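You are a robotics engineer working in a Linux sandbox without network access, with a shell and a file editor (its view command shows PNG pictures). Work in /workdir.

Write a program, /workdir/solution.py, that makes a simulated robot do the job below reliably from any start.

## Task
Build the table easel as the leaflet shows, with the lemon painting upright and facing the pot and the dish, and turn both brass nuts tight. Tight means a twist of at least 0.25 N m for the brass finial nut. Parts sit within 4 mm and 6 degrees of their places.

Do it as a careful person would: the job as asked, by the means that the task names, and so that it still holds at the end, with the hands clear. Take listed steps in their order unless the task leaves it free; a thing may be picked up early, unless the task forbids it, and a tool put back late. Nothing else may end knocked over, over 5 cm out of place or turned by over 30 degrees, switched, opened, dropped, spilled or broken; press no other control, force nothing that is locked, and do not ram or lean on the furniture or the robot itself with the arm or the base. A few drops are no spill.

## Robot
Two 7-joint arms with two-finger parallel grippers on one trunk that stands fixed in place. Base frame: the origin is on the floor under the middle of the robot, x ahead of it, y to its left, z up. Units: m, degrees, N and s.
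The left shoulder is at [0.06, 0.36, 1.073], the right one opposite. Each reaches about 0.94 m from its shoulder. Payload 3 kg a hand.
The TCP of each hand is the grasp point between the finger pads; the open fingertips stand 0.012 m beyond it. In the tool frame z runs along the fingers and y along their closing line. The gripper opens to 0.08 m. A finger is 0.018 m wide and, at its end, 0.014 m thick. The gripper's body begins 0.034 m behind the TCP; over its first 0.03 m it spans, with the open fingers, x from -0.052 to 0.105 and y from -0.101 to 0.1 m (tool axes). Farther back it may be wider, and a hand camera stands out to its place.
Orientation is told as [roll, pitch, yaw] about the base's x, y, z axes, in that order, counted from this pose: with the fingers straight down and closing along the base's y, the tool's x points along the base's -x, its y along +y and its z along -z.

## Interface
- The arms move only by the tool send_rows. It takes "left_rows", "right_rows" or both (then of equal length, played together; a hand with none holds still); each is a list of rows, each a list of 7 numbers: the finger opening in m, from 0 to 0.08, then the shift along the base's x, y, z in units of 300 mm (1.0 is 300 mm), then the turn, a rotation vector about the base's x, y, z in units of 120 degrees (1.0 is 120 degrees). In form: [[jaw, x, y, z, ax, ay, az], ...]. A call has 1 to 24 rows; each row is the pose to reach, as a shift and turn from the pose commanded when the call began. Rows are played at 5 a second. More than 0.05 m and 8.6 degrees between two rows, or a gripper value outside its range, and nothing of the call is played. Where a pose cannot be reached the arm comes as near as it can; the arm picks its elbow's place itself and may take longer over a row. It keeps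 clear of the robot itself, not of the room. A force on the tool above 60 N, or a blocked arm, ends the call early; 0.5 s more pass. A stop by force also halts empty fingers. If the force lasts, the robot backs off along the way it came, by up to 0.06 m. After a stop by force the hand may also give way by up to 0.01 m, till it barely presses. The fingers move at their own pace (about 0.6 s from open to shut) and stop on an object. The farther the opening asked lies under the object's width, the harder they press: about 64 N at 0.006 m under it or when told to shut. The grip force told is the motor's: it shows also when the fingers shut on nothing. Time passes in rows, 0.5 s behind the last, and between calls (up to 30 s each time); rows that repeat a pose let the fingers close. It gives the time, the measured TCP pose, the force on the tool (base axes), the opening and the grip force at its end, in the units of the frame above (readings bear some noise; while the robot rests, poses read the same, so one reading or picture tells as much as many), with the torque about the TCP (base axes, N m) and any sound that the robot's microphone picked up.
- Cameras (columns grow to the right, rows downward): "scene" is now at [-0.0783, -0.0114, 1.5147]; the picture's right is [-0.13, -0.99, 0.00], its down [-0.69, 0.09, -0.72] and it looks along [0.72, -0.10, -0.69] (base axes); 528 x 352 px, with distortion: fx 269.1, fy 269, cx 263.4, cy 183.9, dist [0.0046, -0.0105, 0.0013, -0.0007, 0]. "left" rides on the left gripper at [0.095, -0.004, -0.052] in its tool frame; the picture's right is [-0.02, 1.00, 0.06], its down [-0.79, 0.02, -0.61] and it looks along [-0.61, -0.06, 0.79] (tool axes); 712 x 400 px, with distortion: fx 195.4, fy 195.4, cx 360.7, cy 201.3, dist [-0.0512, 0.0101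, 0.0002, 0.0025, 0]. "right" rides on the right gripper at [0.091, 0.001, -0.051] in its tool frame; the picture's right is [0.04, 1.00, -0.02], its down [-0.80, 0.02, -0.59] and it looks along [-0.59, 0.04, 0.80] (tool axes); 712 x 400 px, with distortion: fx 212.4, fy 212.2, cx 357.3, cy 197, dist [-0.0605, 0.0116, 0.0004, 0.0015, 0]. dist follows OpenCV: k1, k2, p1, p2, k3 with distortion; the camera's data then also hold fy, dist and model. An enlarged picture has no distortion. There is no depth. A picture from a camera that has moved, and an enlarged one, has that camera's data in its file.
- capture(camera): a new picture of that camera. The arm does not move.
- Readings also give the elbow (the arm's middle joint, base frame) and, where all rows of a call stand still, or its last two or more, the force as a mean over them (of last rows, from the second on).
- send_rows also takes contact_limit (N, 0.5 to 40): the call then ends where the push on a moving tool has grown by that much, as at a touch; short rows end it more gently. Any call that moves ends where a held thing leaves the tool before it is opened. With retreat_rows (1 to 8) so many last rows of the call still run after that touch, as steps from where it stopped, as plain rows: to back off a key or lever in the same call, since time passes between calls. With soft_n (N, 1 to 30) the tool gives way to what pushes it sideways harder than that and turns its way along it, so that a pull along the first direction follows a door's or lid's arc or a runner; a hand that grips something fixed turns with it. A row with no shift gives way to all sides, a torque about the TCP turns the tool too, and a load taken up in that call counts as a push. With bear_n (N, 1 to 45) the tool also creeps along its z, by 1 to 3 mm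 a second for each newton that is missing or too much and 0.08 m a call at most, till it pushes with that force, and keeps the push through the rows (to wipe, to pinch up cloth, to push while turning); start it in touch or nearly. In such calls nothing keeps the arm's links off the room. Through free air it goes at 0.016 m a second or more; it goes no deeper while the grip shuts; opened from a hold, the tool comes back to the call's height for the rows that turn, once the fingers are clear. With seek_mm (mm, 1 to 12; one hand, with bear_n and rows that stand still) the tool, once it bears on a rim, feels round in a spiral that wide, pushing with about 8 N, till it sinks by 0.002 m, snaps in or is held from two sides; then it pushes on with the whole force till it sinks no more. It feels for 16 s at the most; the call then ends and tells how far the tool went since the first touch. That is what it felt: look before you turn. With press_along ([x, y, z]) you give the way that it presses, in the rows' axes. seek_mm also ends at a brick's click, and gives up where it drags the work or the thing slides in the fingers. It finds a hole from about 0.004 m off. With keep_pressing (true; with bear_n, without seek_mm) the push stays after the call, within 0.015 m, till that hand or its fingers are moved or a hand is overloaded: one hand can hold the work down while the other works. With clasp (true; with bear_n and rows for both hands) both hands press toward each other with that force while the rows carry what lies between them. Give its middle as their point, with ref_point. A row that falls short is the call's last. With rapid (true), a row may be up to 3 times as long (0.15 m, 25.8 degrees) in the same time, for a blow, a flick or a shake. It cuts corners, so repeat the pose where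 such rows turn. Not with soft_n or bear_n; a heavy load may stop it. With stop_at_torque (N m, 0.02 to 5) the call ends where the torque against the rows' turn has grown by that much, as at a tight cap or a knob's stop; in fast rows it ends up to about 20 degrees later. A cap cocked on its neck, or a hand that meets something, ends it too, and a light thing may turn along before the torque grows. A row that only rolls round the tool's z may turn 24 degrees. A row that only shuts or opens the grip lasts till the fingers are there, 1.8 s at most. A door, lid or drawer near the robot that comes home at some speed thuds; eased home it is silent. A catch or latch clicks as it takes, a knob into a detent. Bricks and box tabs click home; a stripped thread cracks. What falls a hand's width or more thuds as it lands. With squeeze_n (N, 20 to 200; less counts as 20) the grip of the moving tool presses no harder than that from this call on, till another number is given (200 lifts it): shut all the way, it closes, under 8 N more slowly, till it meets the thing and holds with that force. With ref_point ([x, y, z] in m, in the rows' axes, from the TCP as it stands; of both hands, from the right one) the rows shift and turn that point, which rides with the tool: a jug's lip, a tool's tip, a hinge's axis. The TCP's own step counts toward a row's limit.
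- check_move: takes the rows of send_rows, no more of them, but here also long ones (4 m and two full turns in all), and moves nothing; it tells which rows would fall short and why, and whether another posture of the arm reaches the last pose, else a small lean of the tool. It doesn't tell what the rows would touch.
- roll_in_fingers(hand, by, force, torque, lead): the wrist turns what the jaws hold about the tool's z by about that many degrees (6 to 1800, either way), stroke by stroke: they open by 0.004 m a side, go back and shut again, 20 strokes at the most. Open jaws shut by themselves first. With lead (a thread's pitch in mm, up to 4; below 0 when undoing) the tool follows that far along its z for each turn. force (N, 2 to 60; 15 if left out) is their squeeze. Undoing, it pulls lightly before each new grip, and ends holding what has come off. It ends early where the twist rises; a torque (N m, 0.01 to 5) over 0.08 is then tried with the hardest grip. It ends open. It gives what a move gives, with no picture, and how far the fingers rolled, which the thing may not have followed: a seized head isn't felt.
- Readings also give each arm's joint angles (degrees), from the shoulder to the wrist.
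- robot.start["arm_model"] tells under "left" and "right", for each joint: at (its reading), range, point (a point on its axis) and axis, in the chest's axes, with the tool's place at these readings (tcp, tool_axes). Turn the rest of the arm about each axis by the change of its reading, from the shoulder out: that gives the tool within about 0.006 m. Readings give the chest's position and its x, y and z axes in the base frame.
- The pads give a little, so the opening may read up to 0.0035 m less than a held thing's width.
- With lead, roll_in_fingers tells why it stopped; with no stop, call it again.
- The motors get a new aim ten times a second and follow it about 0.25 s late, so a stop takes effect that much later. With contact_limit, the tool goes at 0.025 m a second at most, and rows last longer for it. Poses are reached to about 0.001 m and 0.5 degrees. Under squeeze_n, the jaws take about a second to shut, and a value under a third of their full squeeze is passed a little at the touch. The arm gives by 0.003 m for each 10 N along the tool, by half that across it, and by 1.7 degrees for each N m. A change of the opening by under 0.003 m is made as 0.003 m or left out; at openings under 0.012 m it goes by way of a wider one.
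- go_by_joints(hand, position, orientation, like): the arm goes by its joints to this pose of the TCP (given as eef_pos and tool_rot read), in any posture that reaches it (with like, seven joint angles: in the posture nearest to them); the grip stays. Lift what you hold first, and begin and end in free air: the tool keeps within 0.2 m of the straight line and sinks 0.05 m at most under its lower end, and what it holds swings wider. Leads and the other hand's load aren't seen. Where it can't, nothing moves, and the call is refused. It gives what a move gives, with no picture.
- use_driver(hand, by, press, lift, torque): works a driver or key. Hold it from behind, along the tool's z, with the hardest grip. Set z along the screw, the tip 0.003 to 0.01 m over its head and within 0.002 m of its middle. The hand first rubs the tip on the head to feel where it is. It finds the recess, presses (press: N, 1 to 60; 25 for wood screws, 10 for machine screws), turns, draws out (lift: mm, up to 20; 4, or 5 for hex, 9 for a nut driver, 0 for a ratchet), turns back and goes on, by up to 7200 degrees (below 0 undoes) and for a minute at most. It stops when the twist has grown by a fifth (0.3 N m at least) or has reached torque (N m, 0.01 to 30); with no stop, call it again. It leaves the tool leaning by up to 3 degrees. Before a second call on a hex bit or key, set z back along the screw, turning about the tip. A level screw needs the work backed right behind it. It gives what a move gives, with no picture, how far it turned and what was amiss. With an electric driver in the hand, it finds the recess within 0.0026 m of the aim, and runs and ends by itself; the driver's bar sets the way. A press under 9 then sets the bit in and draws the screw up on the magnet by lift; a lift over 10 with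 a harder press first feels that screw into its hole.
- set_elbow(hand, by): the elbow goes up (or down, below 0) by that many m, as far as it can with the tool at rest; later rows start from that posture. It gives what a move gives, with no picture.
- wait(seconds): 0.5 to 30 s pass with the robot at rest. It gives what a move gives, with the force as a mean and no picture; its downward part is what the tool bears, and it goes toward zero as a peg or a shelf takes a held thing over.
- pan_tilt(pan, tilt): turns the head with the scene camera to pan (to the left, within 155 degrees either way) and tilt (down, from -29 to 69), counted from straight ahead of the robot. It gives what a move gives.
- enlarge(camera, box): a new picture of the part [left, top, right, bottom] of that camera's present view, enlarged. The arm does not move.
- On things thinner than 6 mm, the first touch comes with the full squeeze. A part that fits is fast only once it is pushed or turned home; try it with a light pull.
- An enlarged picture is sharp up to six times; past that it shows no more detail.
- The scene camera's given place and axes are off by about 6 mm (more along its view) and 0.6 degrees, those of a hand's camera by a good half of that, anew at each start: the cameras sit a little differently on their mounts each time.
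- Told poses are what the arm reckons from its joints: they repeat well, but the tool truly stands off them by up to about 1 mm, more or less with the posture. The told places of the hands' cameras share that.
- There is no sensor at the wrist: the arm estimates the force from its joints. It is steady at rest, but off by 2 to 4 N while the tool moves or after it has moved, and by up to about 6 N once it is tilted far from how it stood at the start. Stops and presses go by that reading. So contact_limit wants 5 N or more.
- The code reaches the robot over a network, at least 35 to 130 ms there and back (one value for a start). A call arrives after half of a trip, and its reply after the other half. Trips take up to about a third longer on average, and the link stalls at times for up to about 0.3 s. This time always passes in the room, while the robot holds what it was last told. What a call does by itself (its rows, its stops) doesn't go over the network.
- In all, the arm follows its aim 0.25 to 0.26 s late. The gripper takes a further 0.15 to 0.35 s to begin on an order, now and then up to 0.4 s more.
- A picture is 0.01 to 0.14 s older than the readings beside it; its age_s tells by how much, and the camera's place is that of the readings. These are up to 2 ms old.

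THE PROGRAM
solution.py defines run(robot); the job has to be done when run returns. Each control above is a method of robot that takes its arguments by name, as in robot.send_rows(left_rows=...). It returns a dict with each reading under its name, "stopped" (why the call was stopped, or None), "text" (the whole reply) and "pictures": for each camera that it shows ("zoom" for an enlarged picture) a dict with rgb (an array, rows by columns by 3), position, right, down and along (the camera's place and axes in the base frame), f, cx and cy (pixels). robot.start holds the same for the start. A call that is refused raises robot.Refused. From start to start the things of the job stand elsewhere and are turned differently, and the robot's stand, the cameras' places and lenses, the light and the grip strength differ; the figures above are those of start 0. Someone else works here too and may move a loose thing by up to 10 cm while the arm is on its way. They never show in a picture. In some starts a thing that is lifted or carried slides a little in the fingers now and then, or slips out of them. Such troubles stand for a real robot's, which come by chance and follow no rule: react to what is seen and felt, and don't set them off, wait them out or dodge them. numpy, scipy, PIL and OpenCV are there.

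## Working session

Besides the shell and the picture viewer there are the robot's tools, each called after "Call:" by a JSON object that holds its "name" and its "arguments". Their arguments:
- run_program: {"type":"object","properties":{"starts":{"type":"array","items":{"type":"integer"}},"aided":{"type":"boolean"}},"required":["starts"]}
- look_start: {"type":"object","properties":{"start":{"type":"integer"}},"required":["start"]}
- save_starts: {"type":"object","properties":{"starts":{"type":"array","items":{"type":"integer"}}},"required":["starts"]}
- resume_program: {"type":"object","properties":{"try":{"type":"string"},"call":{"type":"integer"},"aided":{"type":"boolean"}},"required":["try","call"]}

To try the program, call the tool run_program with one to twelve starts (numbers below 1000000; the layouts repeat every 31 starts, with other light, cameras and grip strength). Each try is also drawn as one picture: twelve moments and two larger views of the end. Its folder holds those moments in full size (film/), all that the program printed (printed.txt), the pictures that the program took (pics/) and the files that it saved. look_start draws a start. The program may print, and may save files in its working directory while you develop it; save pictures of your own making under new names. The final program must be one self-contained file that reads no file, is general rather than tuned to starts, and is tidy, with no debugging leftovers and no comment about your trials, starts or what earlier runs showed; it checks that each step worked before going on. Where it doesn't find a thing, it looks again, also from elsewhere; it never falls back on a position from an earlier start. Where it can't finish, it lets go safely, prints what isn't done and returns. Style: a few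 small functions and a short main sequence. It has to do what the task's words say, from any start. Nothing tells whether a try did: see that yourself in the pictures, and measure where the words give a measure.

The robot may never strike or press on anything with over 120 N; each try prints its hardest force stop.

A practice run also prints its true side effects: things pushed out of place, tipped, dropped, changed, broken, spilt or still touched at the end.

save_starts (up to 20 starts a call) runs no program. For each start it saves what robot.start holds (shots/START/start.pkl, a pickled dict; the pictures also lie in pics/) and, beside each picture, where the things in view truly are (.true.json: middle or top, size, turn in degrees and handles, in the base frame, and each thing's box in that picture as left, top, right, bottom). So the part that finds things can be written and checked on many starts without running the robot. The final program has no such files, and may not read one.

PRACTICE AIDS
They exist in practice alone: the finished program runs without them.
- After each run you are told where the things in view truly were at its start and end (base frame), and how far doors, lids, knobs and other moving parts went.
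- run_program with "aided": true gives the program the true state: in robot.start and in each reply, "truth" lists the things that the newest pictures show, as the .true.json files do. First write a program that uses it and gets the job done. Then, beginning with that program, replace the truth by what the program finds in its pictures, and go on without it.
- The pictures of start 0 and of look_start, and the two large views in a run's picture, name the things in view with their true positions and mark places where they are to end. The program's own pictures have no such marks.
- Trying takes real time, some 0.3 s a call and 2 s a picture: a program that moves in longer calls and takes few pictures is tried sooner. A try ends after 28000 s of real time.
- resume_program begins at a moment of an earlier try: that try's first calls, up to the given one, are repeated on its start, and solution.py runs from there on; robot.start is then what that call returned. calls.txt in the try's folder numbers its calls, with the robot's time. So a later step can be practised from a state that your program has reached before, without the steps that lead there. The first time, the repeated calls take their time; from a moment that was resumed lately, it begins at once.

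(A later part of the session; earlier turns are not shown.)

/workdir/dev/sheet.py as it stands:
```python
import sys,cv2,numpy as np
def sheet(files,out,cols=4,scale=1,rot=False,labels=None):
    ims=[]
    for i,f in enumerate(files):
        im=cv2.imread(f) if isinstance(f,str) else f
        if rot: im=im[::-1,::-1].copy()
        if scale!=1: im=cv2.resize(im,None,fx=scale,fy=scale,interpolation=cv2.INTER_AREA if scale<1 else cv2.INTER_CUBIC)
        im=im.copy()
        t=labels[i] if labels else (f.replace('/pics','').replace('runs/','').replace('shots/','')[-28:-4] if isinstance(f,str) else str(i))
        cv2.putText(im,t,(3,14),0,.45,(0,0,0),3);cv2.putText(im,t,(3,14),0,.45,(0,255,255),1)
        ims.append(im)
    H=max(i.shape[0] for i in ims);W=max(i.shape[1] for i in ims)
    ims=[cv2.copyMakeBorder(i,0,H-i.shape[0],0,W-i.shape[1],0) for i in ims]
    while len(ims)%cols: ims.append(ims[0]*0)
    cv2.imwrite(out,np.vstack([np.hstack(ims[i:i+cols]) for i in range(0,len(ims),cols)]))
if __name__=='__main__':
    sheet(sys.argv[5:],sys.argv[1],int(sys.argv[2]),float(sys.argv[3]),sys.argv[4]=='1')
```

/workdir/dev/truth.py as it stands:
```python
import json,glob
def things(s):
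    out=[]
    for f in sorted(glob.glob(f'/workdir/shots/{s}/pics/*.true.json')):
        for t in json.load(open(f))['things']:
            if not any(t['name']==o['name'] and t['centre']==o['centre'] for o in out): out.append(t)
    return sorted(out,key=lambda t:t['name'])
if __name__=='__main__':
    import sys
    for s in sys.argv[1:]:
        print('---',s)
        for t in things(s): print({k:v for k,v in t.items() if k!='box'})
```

View /workdir/dev/s.png

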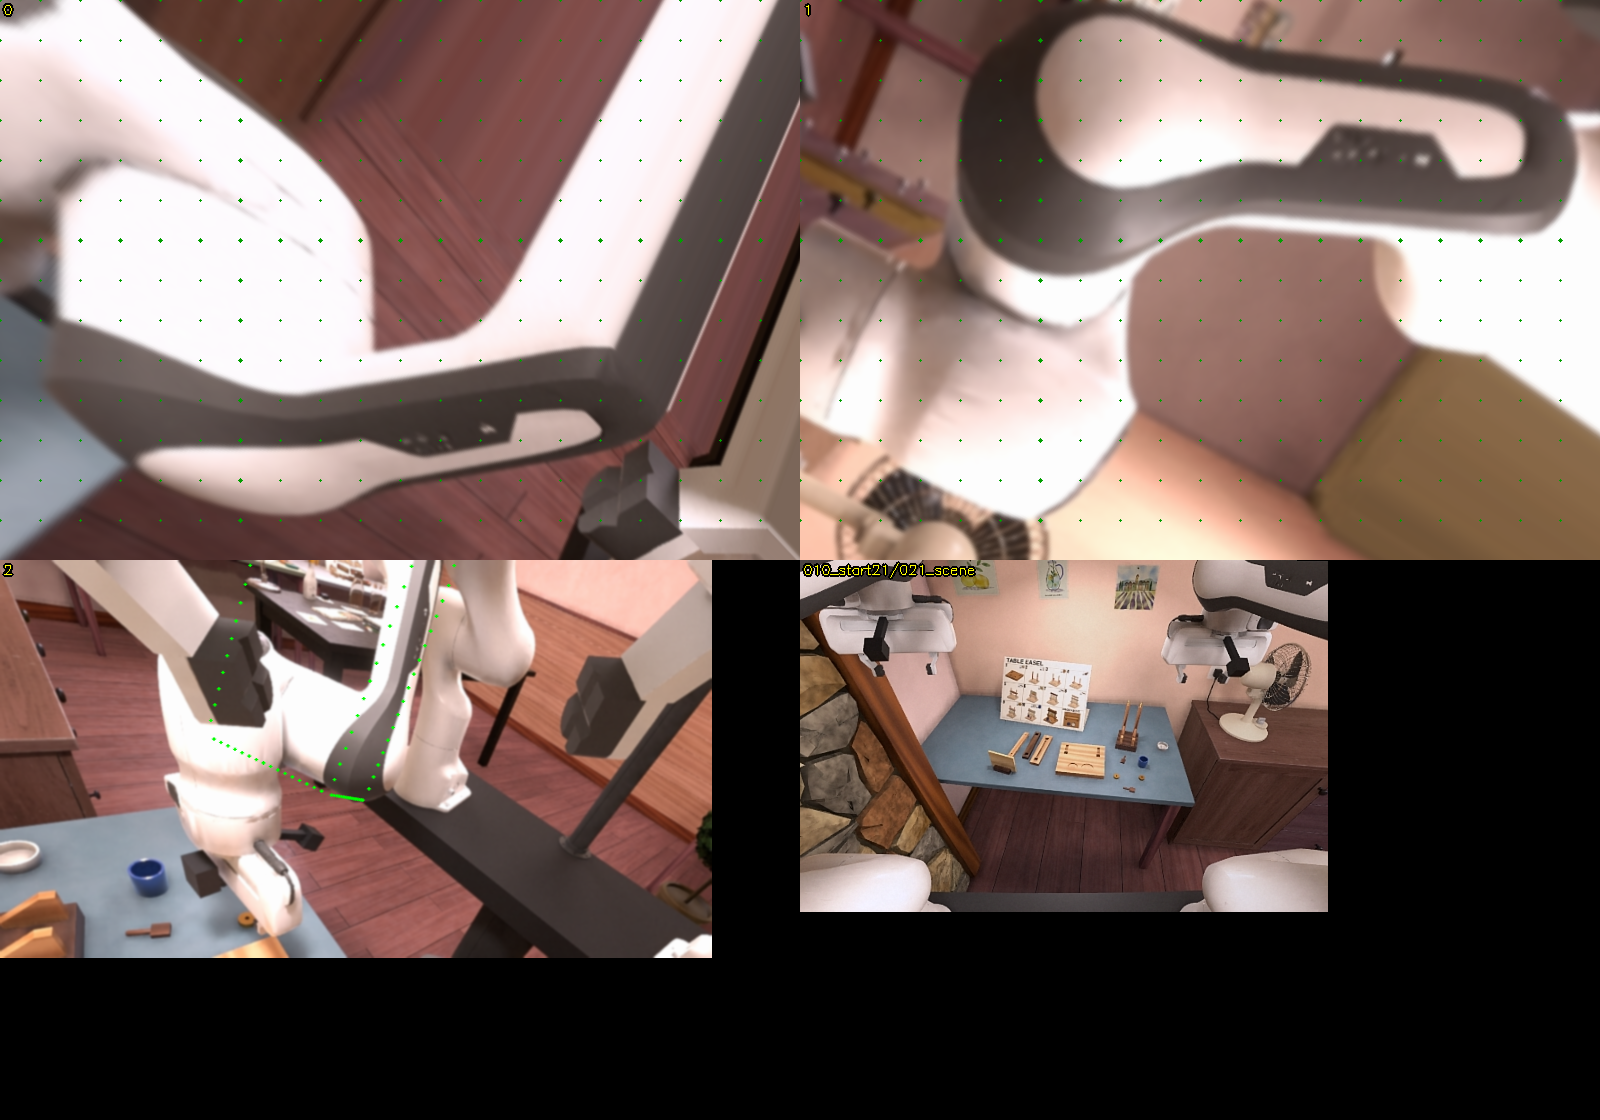

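```bash
cd /workdir && ls -la . src dev runs && cat src/a_geom.py src/b_shape.py src/c_parts.py
```

```text
.:
total 60
drwxr-xr-x  8 agent agent  4096 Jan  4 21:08 .
drwxr-xr-x 22 root  root   4096 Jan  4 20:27 ..
drwxr-xr-x  2 agent agent  4096 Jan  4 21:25 dev
drwxr-xr-x  2 agent agent  4096 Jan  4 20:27 pics
drwxr-xr-x 10 agent agent  4096 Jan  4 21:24 runs
drwxr-xr-x 53 agent agent  4096 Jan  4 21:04 shots
-rw-r--r--  1 agent agent 22235 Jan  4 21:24 solution.py
drwxr-xr-x  2 agent agent  4096 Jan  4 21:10 src
drwxr-xr-x  3 agent agent  4096 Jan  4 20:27 start0

dev:
total 39804
drwxr-xr-x 2 agent agent     4096 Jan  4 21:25 .
drwxr-xr-x 8 agent agent     4096 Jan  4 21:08 ..
-rw-r--r-- 1 agent agent     1797 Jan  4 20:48 base0.py
-rw-r--r-- 1 agent agent     3720 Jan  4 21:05 base1.py
-rw-r--r-- 1 agent agent     1356 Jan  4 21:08 c1.py
-rw-r--r-- 1 agent agent     3181 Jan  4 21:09 c2.py
-rw-r--r-- 1 agent agent      721 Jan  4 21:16 c3.py
-rw-r--r-- 1 agent agent     1114 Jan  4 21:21 c4.py
-rw-r--r-- 1 agent agent     1843 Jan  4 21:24 c5.py
-rw-r--r-- 1 agent agent      962 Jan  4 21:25 c6.py
-rw-r--r-- 1 agent agent      649 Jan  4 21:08 cal2.pkl
-rw-r--r-- 1 agent agent      649 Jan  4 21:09 cal21.pkl
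-rw-r--r-- 1 agent agent     1106 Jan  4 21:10 dbg.py
-rw-r--r-- 1 agent agent     1656 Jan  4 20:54 e1.py
-rw-r--r-- 1 agent agent     1536 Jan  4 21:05 e2.py
-rw-r--r-- 1 agent agent     2871 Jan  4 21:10 e3.py
-rw-r--r-- 1 agent agent     1849 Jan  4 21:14 e4.py
-rw-r--r-- 1 agent agent     1151 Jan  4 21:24 e5.py
-rw-r--r-- 1 agent agent   234878 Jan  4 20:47 lay.png
-rw-r--r-- 1 agent agent     1371 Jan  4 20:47 lay.py
-rw-r--r-- 1 agent agent     1078 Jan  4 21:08 lib.py
-rw-r--r-- 1 agent agent 16896128 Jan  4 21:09 rect2.npy
-rw-r--r-- 1 agent agent 16896128 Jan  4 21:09 rect21.npy
-rw-r--r-- 1 agent agent  1403183 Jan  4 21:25 s.png
-rw-r--r-- 1 agent agent  4064341 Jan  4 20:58 s2.png
-rw-r--r-- 1 agent agent  1152373 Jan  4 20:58 s3.png
-rw-r--r-- 1 agent agent     1019 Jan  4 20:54 sheet.py
-rw-r--r-- 1 agent agent     1034 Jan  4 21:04 stats0.py
-rw-r--r-- 1 agent agent      474 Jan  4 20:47 truth.py

runs:
total 40
drwxr-xr-x 10 agent agent 4096 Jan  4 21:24 .
drwxr-xr-x  8 agent agent 4096 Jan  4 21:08 ..
drwxr-xr-x  3 agent agent 4096 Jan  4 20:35 002_start1
drwxr-xr-x  4 agent agent 4096 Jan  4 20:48 004_start2
drwxr-xr-x  4 agent agent 4096 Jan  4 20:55 005_start2
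drwxr-xr-x  4 agent agent 4096 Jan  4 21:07 007_start2
drwxr-xr-x  4 agent agent 4096 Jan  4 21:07 007_start21
drwxr-xr-x  4 agent agent 4096 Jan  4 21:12 008_start21
drwxr-xr-x  4 agent agent 4096 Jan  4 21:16 009_start21
drwxr-xr-x  4 agent agent 4096 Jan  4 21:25 010_start21

src:
total 36
drwxr-xr-x 2 agent agent  4096 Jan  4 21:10 .
drwxr-xr-x 8 agent agent  4096 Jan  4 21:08 ..
-rw-r--r-- 1 agent agent  1841 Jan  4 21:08 a_geom.py
-rw-r--r-- 1 agent agent  2419 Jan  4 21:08 b_shape.py
-rw-r--r-- 1 agent agent  1766 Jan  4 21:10 c_parts.py
-rw-r--r-- 1 agent agent 10489 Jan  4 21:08 d_fit.py
-rw-r--r-- 1 agent agent  3463 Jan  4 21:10 e_hand.py
"""Build the table easel of the leaflet with a two-armed robot.

Every part is found by fitting a model of its edges to the cameras' pictures, measured
again in the fingers just before it is set in, and looked at once more after it is let go.
Lengths are in m and angles in degrees; only the part models are drawn in mm.
"""
import itertools

import cv2
import numpy as np
from scipy.spatial.transform import Rotation

MM = 0.001
X, Y, Z = np.eye(3)


# ---------------------------------------------------------------- poses (4 x 4 matrices)

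def unit(v):
    return v / np.maximum(np.linalg.norm(v, axis=-1, keepdims=True), 1e-12)


def shift(x=0.0, y=0.0, z=0.0):
    pose = np.eye(4)
    pose[:3, 3] = x, y, z
    return pose


def turn(vector):
    pose = np.eye(4)
    pose[:3, :3] = cv2.Rodrigues(np.radians(np.asarray(vector, float)))[0]
    return pose


def turn_of(pose):
    return Rotation.from_matrix(pose[:3, :3]).as_rotvec(degrees=True)


def inv(pose):
    return np.linalg.inv(pose)


def at(pose, points=(0.0, 0.0, 0.0)):
    return np.asarray(points) @ pose[:3, :3].T + pose[:3, 3]


def yaw_of(pose):
    return np.degrees(np.arctan2(pose[1, 0], pose[0, 0]))


def tilt_of(pose):
    return np.degrees(np.arccos(np.clip(pose[2, 2], -1, 1)))


def upright_at(point, yaw):
    return shift(*point) @ turn(Z * yaw)


def moved(pose, step, pivot=None):
    """The pose shifted by step[:3] and turned by step[3:] about the pivot, in base axes."""
    pivot = at(pose) if pivot is None else pivot
    return shift(*(pivot + step[:3])) @ turn(step[3:]) @ shift(*-pivot) @ pose


def step_to(start, goal):
    return np.r_[at(goal) - at(start), turn_of(goal @ inv(start))]


def apart(a, b):
    """Distance and angle between two poses."""
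    step = step_to(a, b)
    return np.linalg.norm(step[:3]), np.linalg.norm(step[3:])


# ---------------------------------------------------------------- part models

def rect(width, depth, x=0.0, y=0.0):
    return np.array([[1, -1], [1, 1], [-1, 1], [-1, -1]]) * [width / 2, depth / 2] + [x, y]


def disc(diameter, x=0.0, y=0.0):
    angle = np.linspace(0, 2 * np.pi, 40 if diameter > 12 else 20, endpoint=False)
    return np.c_[np.cos(angle), np.sin(angle)] * diameter / 2 + [x, y]


class Shape:
    """Convex solids, and points on their edges with the normals of the faces that meet there."""
    ACROSS = {'z': np.array([X, Y, Z]), 'x': np.array([Y, Z, X]), 'y': np.array([Z, X, Y])}

    def __init__(self):
        self.edges = np.zeros((0, 14))
        self.solids = []
        self.corners = np.zeros((0, 3))

    def edge(self, a, b, normal1, normal2, bevel=0.0, smooth=False):
        length = np.linalg.norm(b - a)
        count = 1 if length < 4.5 else int(np.clip(length / 2.5, 3, 16))
        points = a + np.outer((np.arange(count) + 1) / (count + 1), b - a)
        rest = np.r_[unit(b - a), normal1, normal2, bevel, smooth]
        self.edges = np.vstack([self.edges, np.c_[points, np.tile(rest, (count, 1))]])

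    def solid(self, outline, low, high, axis='z', bevel=0.0, rims=(True, True)):
        """Add a convex outline drawn out along an axis."""
        frame = self.ACROSS[axis]
        foot, top = (np.c_[outline, np.full(len(outline), h)] @ frame for h in (low, high))
        sides = unit(np.cross(foot - np.roll(foot, 1, axis=0), frame[2]))
        for i, side in enumerate(sides):
            self.edge(foot[i - 1], top[i - 1], sides[i - 1], side, bevel, len(outline) > 8)
            for wanted, ring, normal in zip(rims, (foot, top), (-frame[2], frame[2])):
                if wanted:
                    self.edge(ring[i - 1], ring[i], side, normal, bevel)
        normals = np.vstack([sides, -frame[2], frame[2]])
        self.solids.append((normals, np.r_[(sides * foot).sum(1), -low, high]))
        self.corners = np.vstack([self.corners, foot, top])
        return self

    def holes(self, outlines, level, axis='z', facing=1):
        """Add the mouths of holes in a face."""
        frame = self.ACROSS[axis]
        for outline in outlines:
            ring = np.c_[outline, np.full(len(outline), level)] @ frame
            for i in range(len(ring)):
                self.edge(ring[i - 1], ring[i], facing * frame[2], facing * frame[2])
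        return self


SPAN = 75          # from the middle of the base to each upright
ROW = 25           # the uprights' row on the base
POST = 195         # an upright without its stud
PEG_LEVEL = 73     # the cross hole above an upright's foot
SLOT = 60.9        # the middle of a brace's slot on the base
RECESS = {'pot': (-34, -59), 'dish': (30, -59)}
BRACE_OUTLINE = np.array([[-27.5, 0], [27.5, 0], [27.5, 10], [-13.5, 40], [-27.5, 40]])


def pair(outline, spacing=SPAN):
    return [outline + [side * spacing, 0] for side in (-1, 1)]


def bar(length, width, height, holes):
    return Shape().solid(rect(length, width), 0, height).holes(holes, height)


SHAPES = {
    'base': Shape().solid(rect(210, 190), -26, 0).holes(
        pair(rect(16.6, 16.6, 0, ROW)) + pair(rect(12.6, 38.7, 0, SLOT))
        + [disc(43.2, *RECESS['pot']), disc(53.2, *RECESS['dish'])], 0),
    'upright': Shape().solid(rect(16, 16), 0, POST, bevel=0.8).solid(disc(6), POST, 217, rims=(False, False))
    .holes([disc(8.1, PEG_LEVEL)], 8, 'y').holes([disc(8.1, PEG_LEVEL)], -8, 'y', -1),
    'brace': Shape().solid(BRACE_OUTLINE, -6, 6, 'x', 0.8).solid(rect(12, 38), -10, 0, rims=(True, False)),
    'peg': Shape().solid(rect(20, 22, 0, -11), -4, 4, bevel=0.6).solid(disc(7.6), 0, 26.5, 'y', rims=(False, False)),
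    'ledge': bar(200, 44, 16, pair(rect(17.4, 17.4)) + [rect(125.3, 8.8)]),
    'clamp': bar(190, 30, 15, pair(rect(17.4, 17.4))),
    'rail': bar(184, 24, 13, pair(disc(7.2))),
    'painting': bar(123, 8, 88, []),
    'nut': Shape().solid(disc(23.6), 0, 13).holes([disc(6.3)], 13),
    'pot': Shape().solid(disc(42), 0, 40).holes([disc(36)], 40),
    'dish': Shape().solid(disc(52), 0, 18).holes([disc(46)], 18),
    'rack': bar(100, 116, 30, []),
    'stand': bar(80, 50, 20, []),
}
```

```bash
cd /workdir && cat src/d_fit.py src/e_hand.py dev/lib.py dev/dbg.py
```

```text
# ---------------------------------------------------------------- fitting models to pictures

class Body:
    """A part: its model, the size of a model's mm, its pose and how far it may be off that pose."""

    def __init__(self, kind, pose, scale):
        self.kind, self.shape, self.pose, self.scale = kind, SHAPES[kind], pose, scale
        self.doubt(0, 0)

    def doubt(self, mm, degrees, pivot=None, axes=None):
        """Set the spread of the pose, along and about the axes (the part's own, if none are given)."""
        axes = (self.pose if axes is None else axes)[:3, :3]
        self.pivot = at(self.pose) if pivot is None else pivot
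        self.spread = np.zeros((6, 6))
        self.spread[:3, :3] = axes * np.asarray(mm) * MM
        self.spread[3:, 3:] = axes * np.asarray(degrees)
        return self

    def frame(self, x=0.0, y=0.0, z=0.0):
        """The pose of a point of the model."""
        return self.pose @ shift(x * self.scale, y * self.scale, z * self.scale)

    def point(self, x=0.0, y=0.0, z=0.0):
        return at(self.frame(x, y, z))

    def local(self, points):
        return at(inv(self.pose), points) / self.scale

    def corners(self):
        return at(self.pose, self.shape.corners * self.scale)

    def copy(self, pose=None):
        return Body(self.kind, self.pose if pose is None else pose, self.scale)

    def hides(self, eye, points, margin):
        """Which points lie behind this body, grown by the margin (mm)."""
        start = self.local(eye)
        rays = self.local(points) - start
        hidden = np.zeros(len(points), bool)
        for normals, offsets in self.shape.solids:
            rate = rays @ normals.T
            reach = (offsets + margin - normals @ start) / np.where(rate == 0, 1e-9, rate)
            enter = np.where(rate < 0, reach, 0).max(1)
            leave = np.where(rate >= 0, reach, 1).min(1)
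            hidden |= enter < np.minimum(leave, 1)
        return hidden

    def outline(self, view, others=()):
        """The edge points that a view shows: place, pixel, pixel normal and pixels moved per m."""
        points, tangent, normal1, normal2, bevel, smooth = np.split(self.shape.edges, [3, 6, 9, 12, 13], 1)
        sight = unit(self.local(view.eye) - points)
        facing = np.c_[(sight * normal1).sum(1), (sight * normal2).sum(1)]
        rim = (facing.max(1) > 0) & (facing.min(1) <= 0)
        seen = np.where(smooth[:, 0] > 0, rim, rim | (facing.min(1) > 0.12))
        between = normal1 + normal2
        out = unit(np.cross(tangent, sight))
        out = np.where(rim[:, None], out * np.sign((out * between).sum(1, keepdims=True)), unit(between))
        points = points + bevel * (out - between / (1 + (normal1 * normal2).sum(1, keepdims=True)))
        points, tangent = at(self.pose, points[seen] * self.scale), tangent[seen] @ self.pose[:3, :3].T
        keep = view.shows(points) & ~self.hides(view.eye, points, -0.6)
        for other in (*others, *view.blinds):
            if other is not self and keep.any():
                keep[keep] = ~other.hides(view.eye, points[keep], 0.4)
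        points, tangent = points[keep], tangent[keep]
        pixels = view.project(points)
        rates = np.stack([view.project(points + axis * 1e-5) - pixels for axis in (X, Y, Z)], 2) * 1e5
        normals = unit(np.einsum('nij,nj->ni', rates, tangent))[:, ::-1] * [1, -1]
        return points, pixels, normals, np.einsum('ni,nij->nj', normals, rates)


class View:
    """An undistorted picture, with the camera's pose and the fingers that stand in it."""

    def __init__(self, picture, camera, mount=np.eye(4), blinds=()):
        self.camera, self.blinds = camera, blinds
        self.rgb = cv2.GaussianBlur(np.asarray(picture['rgb'], np.float32), (0, 0), 0.7)
        self.focal, self.centre = picture['f'], np.array([picture['cx'], picture['cy']])
        self.size = np.array(self.rgb.shape[1::-1])
        self.told = shift(*picture['position'])
        self.told[:3, :3] = np.c_[picture['right'], picture['down'], picture['along']]
        self.pose = self.told @ mount

    @property
    def eye(self):
        return self.pose[:3, 3]

    def project(self, points):
        local = (points - self.eye) @ self.pose[:3, :3]
        return local[..., :2] / np.maximum(local[..., 2:], 1e-3) * self.focal + self.centre

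    def shows(self, points, border=3):
        pixels = self.project(points)
        return ((pixels > border) & (pixels < self.size - 1 - border)).all(-1)

    def on_level(self, pixels, height):
        """Where the rays through the pixels meet a level plane."""
        flat = (np.asarray(pixels) - self.centre) / self.focal
        rays = flat @ self.pose[:3, :2].T + self.pose[:3, 2]
        return self.eye + rays * (height - self.eye[2]) / np.minimum(rays[..., 2:], -1e-3)

    def colours(self, pixels, image=None):
        return cv2.remap(self.rgb if image is None else image, pixels.astype(np.float32), None,
                         cv2.INTER_LINEAR, borderMode=cv2.BORDER_REPLICATE)

    def contrast(self, pixels, normals, radius):
        """The strength (0 to 1) of edges at each pixel's distance along the normals."""
        line = pixels[:, None] + normals[:, None] * np.arange(-radius - 1, radius + 2)[:, None]
        along = (normals[:, ::-1] * [1, -1])[:, None]
        colour = np.sqrt(np.mean([self.colours(line + along * k) for k in (-2, -1, 0, 1, 2)], 0) + 10)
        change = colour[:, 2:] - colour[:, :-2]
        change = np.linalg.norm(change - 0.5 * change.mean(2, keepdims=True), axis=2)
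        return change / (change + 0.35)


def motion_rates(points, rates, pivot):
    """Pixels moved per m of shift and per degree of turn about the pivot."""
    return np.c_[rates, np.radians(np.cross(points - pivot, rates))]


def search(body, views, others=()):
    """Move the body to where, within its doubt, its outline lies on the strongest edges."""
    tables = []
    for view in views:
        points, pixels, normals, rates = body.outline(view, others)
        if len(points):
            rates = motion_rates(points, rates, body.pivot) @ body.spread
            radius = int(np.clip(3 * np.linalg.norm(rates, axis=1).max(), 6, 120))
            tables.append((rates, view.contrast(pixels, normals, radius) ** 2, radius))
    if not tables:
        return
    stacked = np.vstack([rates for rates, _, _ in tables])
    _, gains, directions = np.linalg.svd(np.vstack([stacked / np.sqrt(len(stacked)), np.eye(6)]), False)
    random = np.random.default_rng(0)
    steps = np.vstack([np.zeros(6), random.normal(size=(1500, 6))])
    for blur in np.geomspace(max(gains[0] / 5, 1.5), 1, 6):
        scores = -0.002 * (steps ** 2).sum(1)
        for rates, table, radius in tables:
            table = cv2.GaussianBlur(cv2.dilate(table, np.ones((1, int(blur) | 1))), (0, 1), blur * 0.7)
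            index = np.clip(np.rint(steps @ rates.T).astype(int) + radius, 0, 2 * radius)
            scores += table[np.arange(len(table)), index].sum(1) / len(stacked)
        best = steps[np.argsort(-scores)[:30]]
        jitter = random.normal(size=(600, 6)) * np.minimum(0.6 * blur / gains, 0.5) @ directions
        steps = np.vstack([best, np.repeat(best, 20, axis=0) + jitter])
    body.pose = moved(body.pose, body.spread @ best[0], body.pivot)


def match(body, view, others, radius):
    """For each point of the outline: how many pixels off the nearest clear edge lies, and its strength."""
    points, pixels, normals, rates = body.outline(view, others)
    if not len(points):
        return points, rates, np.zeros(0), np.zeros(0)
    table = view.contrast(pixels, normals, radius + 1)
    before, here, after = table[:, :-2], table[:, 1:-1], table[:, 2:]
    offsets = np.arange(-radius, radius + 1)
    peaks = here * (here >= before) * (here > after)
    best = np.arange(len(points)), (peaks * np.exp(-(offsets / radius) ** 2)).argmax(1)
    fraction = (after - before)[best] / np.maximum(2 * (2 * here - before - after)[best], 1e-6)
    return points, rates, offsets[best[1]] + np.clip(fraction, -0.5, 0.5), peaks[best]


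def agreement(body, views, others=()):
    """The share of the body's outline that lies on edges in the pictures."""
    found = [match(body, view, others, 3) for view in views]
    hits = np.concatenate([(np.abs(offset) < 1.6) * np.clip(strength * 5 - 0.6, 0, 1)
                           for _, _, offset, strength in found])
    return hits.sum() / max(len(hits), 20)


def refine(bodies, views, others=(), mounts=None, radii=(6, 4, 3, 3, 2)):
    """Least squares on the bodies' poses and the views' small errors; with mounts, also on those and the scale."""
    cameras = sorted({view.camera for view in views}) if mounts else []
    blocks = {key: slice(6 * i, 6 * i + 6) for i, key in enumerate([*bodies, *views, *cameras])}
    total = np.zeros(6 * len(blocks) + 1)
    for radius in radii:
        normal, right = np.eye(len(total)), -total
        for body, view in itertools.product(bodies, views):
            points, rates, offset, strength = match(body, view, [*bodies, *others], radius)
            rows = np.zeros((len(points), len(total)))
            rows[:, blocks[body]] = motion_rates(points, rates, body.pivot) @ body.spread
            own = -motion_rates(points, rates, view.eye) @ np.kron(np.eye(2), view.pose[:3, :3])
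            rows[:, blocks[view]] = own * VIEW_SPREAD
            if mounts:
                rows[:, blocks[view.camera]] = own * MOUNT_SPREAD
                rows[:, -1] = ((points - at(body.pose)) * rates).sum(1) * SCALE_SPREAD
            weight = strength ** 2 / (1 + (offset / (0.3 * radius)) ** 2) ** 2
            normal, right = normal + rows.T * weight @ rows, right + rows.T @ (weight * offset)
        step = np.linalg.solve(normal, right)
        total = total + step
        for body in bodies:
            body.pose = moved(body.pose, body.spread @ step[blocks[body]], body.pivot)
            body.scale *= 1 + step[-1] * SCALE_SPREAD
        for view in views:
            view.pose = view.pose @ moved(np.eye(4), step[blocks[view]] * VIEW_SPREAD)
        for camera in cameras:
            change = moved(np.eye(4), step[blocks[camera]] * MOUNT_SPREAD)
            mounts[camera] = mounts[camera] @ change
            for view in views:
                view.pose = view.pose @ change if view.camera == camera else view.pose


VIEW_SPREAD = np.repeat([0.4 * MM, 0.06], 3)
MOUNT_SPREAD = np.repeat([4 * MM, 0.5], 3)
SCALE_SPREAD = 0.04


# ---------------------------------------------------------------- the robot

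DOWN = np.diag([-1.0, 1.0, -1.0, 1.0])


class Trouble(Exception):
    """A step did not work."""


def tool_pose(point, heading=0.0, lean=(0.0, 0.0, 0.0)):
    """Fingers down and turned to the heading, then leant by a level rotation vector."""
    return shift(*point) @ turn(lean) @ turn(Z * heading) @ DOWN


class Hand:
    """One arm with its gripper and camera."""

    def __init__(self, robot, name, readings):
        self.robot, self.name, self.readings = robot, name, readings
        self.side = 1 if name == 'left' else -1
        self.aim, self.jaw = self.pose, min(self.width, 0.08)
        self.lens = (robot.start.get('pictures') or {}).get(name) or robot.capture(camera=name)['pictures'][name]
        self.camera = inv(self.pose) @ View(self.lens, name).told
        self.mount = np.eye(4)

    @property
    def pose(self):
        roll, pitch, yaw = self.readings[self.name + '_tool_rot']
        return shift(*self.readings[self.name + '_eef_pos']) @ turn(Z * yaw) @ turn(Y * pitch) @ turn(X * roll) @ DOWN

    @property
    def width(self):
        return self.readings[self.name + '_width']

    @property
    def force(self):
        return np.array(self.readings[self.name + '_ft_force'])

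    def play(self, poses, **options):
        """Send the poses as rows; tell why the arm stopped, if it did."""
        for first in range(0, len(poses), 24):
            batch = poses[first:first + 24]
            rows = [[self.jaw, *step_to(self.aim, pose) / np.repeat([0.3, 120], 3)] for pose in batch]
            reply = self.robot.send_rows(**{self.name + '_rows': np.array(rows).tolist()}, **options)
            self.readings.update(reply)
            self.aim = self.pose if reply['stopped'] or 'bear_n' in options or 'soft_n' in options else batch[-1]
            if reply['stopped']:
                return reply['stopped']
        return None

    def move(self, goal, mm=25, degrees=7, rest=0, **options):
        """Go straight to the pose in rows of at most this size."""
        step = step_to(self.aim, goal)
        count = int(np.ceil(max(np.linalg.norm(step[:3]) / (mm * MM), np.linalg.norm(step[3:]) / degrees, 1)))
        return self.play([moved(self.aim, step * (i + 1) / count) for i in range(count)] + [goal] * rest, **options)

    def open(self, jaw, **options):
        self.jaw = float(np.clip(jaw, 0, 0.08))
        self.play([self.aim] * 3, **options)

    def look(self, points, margin=0.015):
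        """An enlarged picture round these points."""
        local = at(inv(self.pose @ self.camera), np.atleast_2d(points))
        depth = np.maximum(local[:, 2:], 0.03)
        flat = np.clip(np.vstack([(local[:, :2] + sign * margin) / depth for sign in (-1, 1)]), -1.6, 1.6)
        square = (flat ** 2).sum(1, keepdims=True)
        k1, k2 = self.lens['dist'][:2]
        pixels = flat * (1 + k1 * square + k2 * square ** 2) * self.lens['f'] + [self.lens['cx'], self.lens['cy']]
        size = np.array(self.lens['rgb'].shape[1::-1]) - 1
        low, high = np.clip(pixels.min(0), 0, size), np.clip(pixels.max(0), 0, size)
        half = size / 2 * np.clip(((high - low) / size).max(), 1 / 6, 1)
        middle = np.clip((low + high) / 2, half, size - half)
        reply = self.robot.enlarge(camera=self.name, box=np.r_[middle - half, middle + half].tolist())
        return View(reply['pictures']['zoom'], self.name, self.mount)


import glob,json,sys,os,pickle,time
sys.path.insert(0,'/workdir/dev')
from sheet import sheet
from truth import things
for f in sorted(glob.glob('/workdir/src/[a-z]_*.py')): exec(compile(open(f).read(),f,'exec'))
np.set_printoptions(precision=2,suppress=True,linewidth=170)
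def loadpic(f):
    p=json.load(open(f[:-4]+'.json')); p['rgb']=cv2.imread(f)[:,:,::-1]; return p
def zooms(run): return sorted(glob.glob(f'/workdir/runs/{run}/pics/*zoom.png'),key=lambda f:int(os.path.basename(f).split('_')[0]))
def draw(view,bodies,others=(),k=1):
    im=np.clip(view.rgb[:,:,::-1],0,255).astype(np.uint8).copy()
    if k!=1: im=cv2.resize(im,None,fx=k,fy=k,interpolation=cv2.INTER_CUBIC)
    for j,b in enumerate(bodies):
        _,px,n,_=b.outline(view,[*bodies,*others])
        for p in px: cv2.circle(im,tuple(np.rint(((p+.5)*k-.5)*8).astype(int)),9,[(0,255,0),(255,0,255),(255,255,0),(0,0,255)][j%4],-1,cv2.LINE_AA,3)
    return im if view.camera=='scene' else im[::-1,::-1].copy()
def TT(s):
    T={}
    for t in things(s%31): T.setdefault(t['name'],[]).append(t)
    return T
import pickle,time,sys
np.set_printoptions(precision=2,suppress=True,linewidth=170)
LOG=open('log.txt','w',buffering=1)
def log(*a): print(*a,file=LOG)
NP=[0]
def draw(view,bodies,others=(),tag=''):
    im=np.clip(view.rgb[:,:,::-1],0,255).astype(np.uint8).copy()
    for j,b in enumerate(bodies):
        _,px,n,_=b.outline(view,[*bodies,*others])
        for p in px: cv2.circle(im,tuple(np.rint(p*8).astype(int)),8,[(0,255,0),(255,0,255),(255,255,0),(0,0,255)][j%4],-1,cv2.LINE_AA,3)
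    NP[0]+=1; cv2.imwrite(f'd{NP[0]:03d}_{tag}.jpg',im if view.camera=='scene' else im[::-1,::-1])
def extra(o): return [l for l in o['text'].split('\n') if not l.startswith(('left_','right_','time','chest','head','stops so','left joints','right joints','taken')) and 'times; it has' not in l]
def show(h,tag=''):
    l=h.readings;n=h.name; log(tag,'t',l['time'],at(h.pose)*1000,l[n+'_tool_rot'],'F',l[n+'_ft_force'],'T',l[n+'_torque'],'w',l[n+'_width'],l[n+'_grasp_force'],extra(l) or '')
def truths(o,T=None):
    N={}
    for t in o.get('truth',[]): N.setdefault(t['name'],[]).append(t)
    return {**(T or {}),**N}
```

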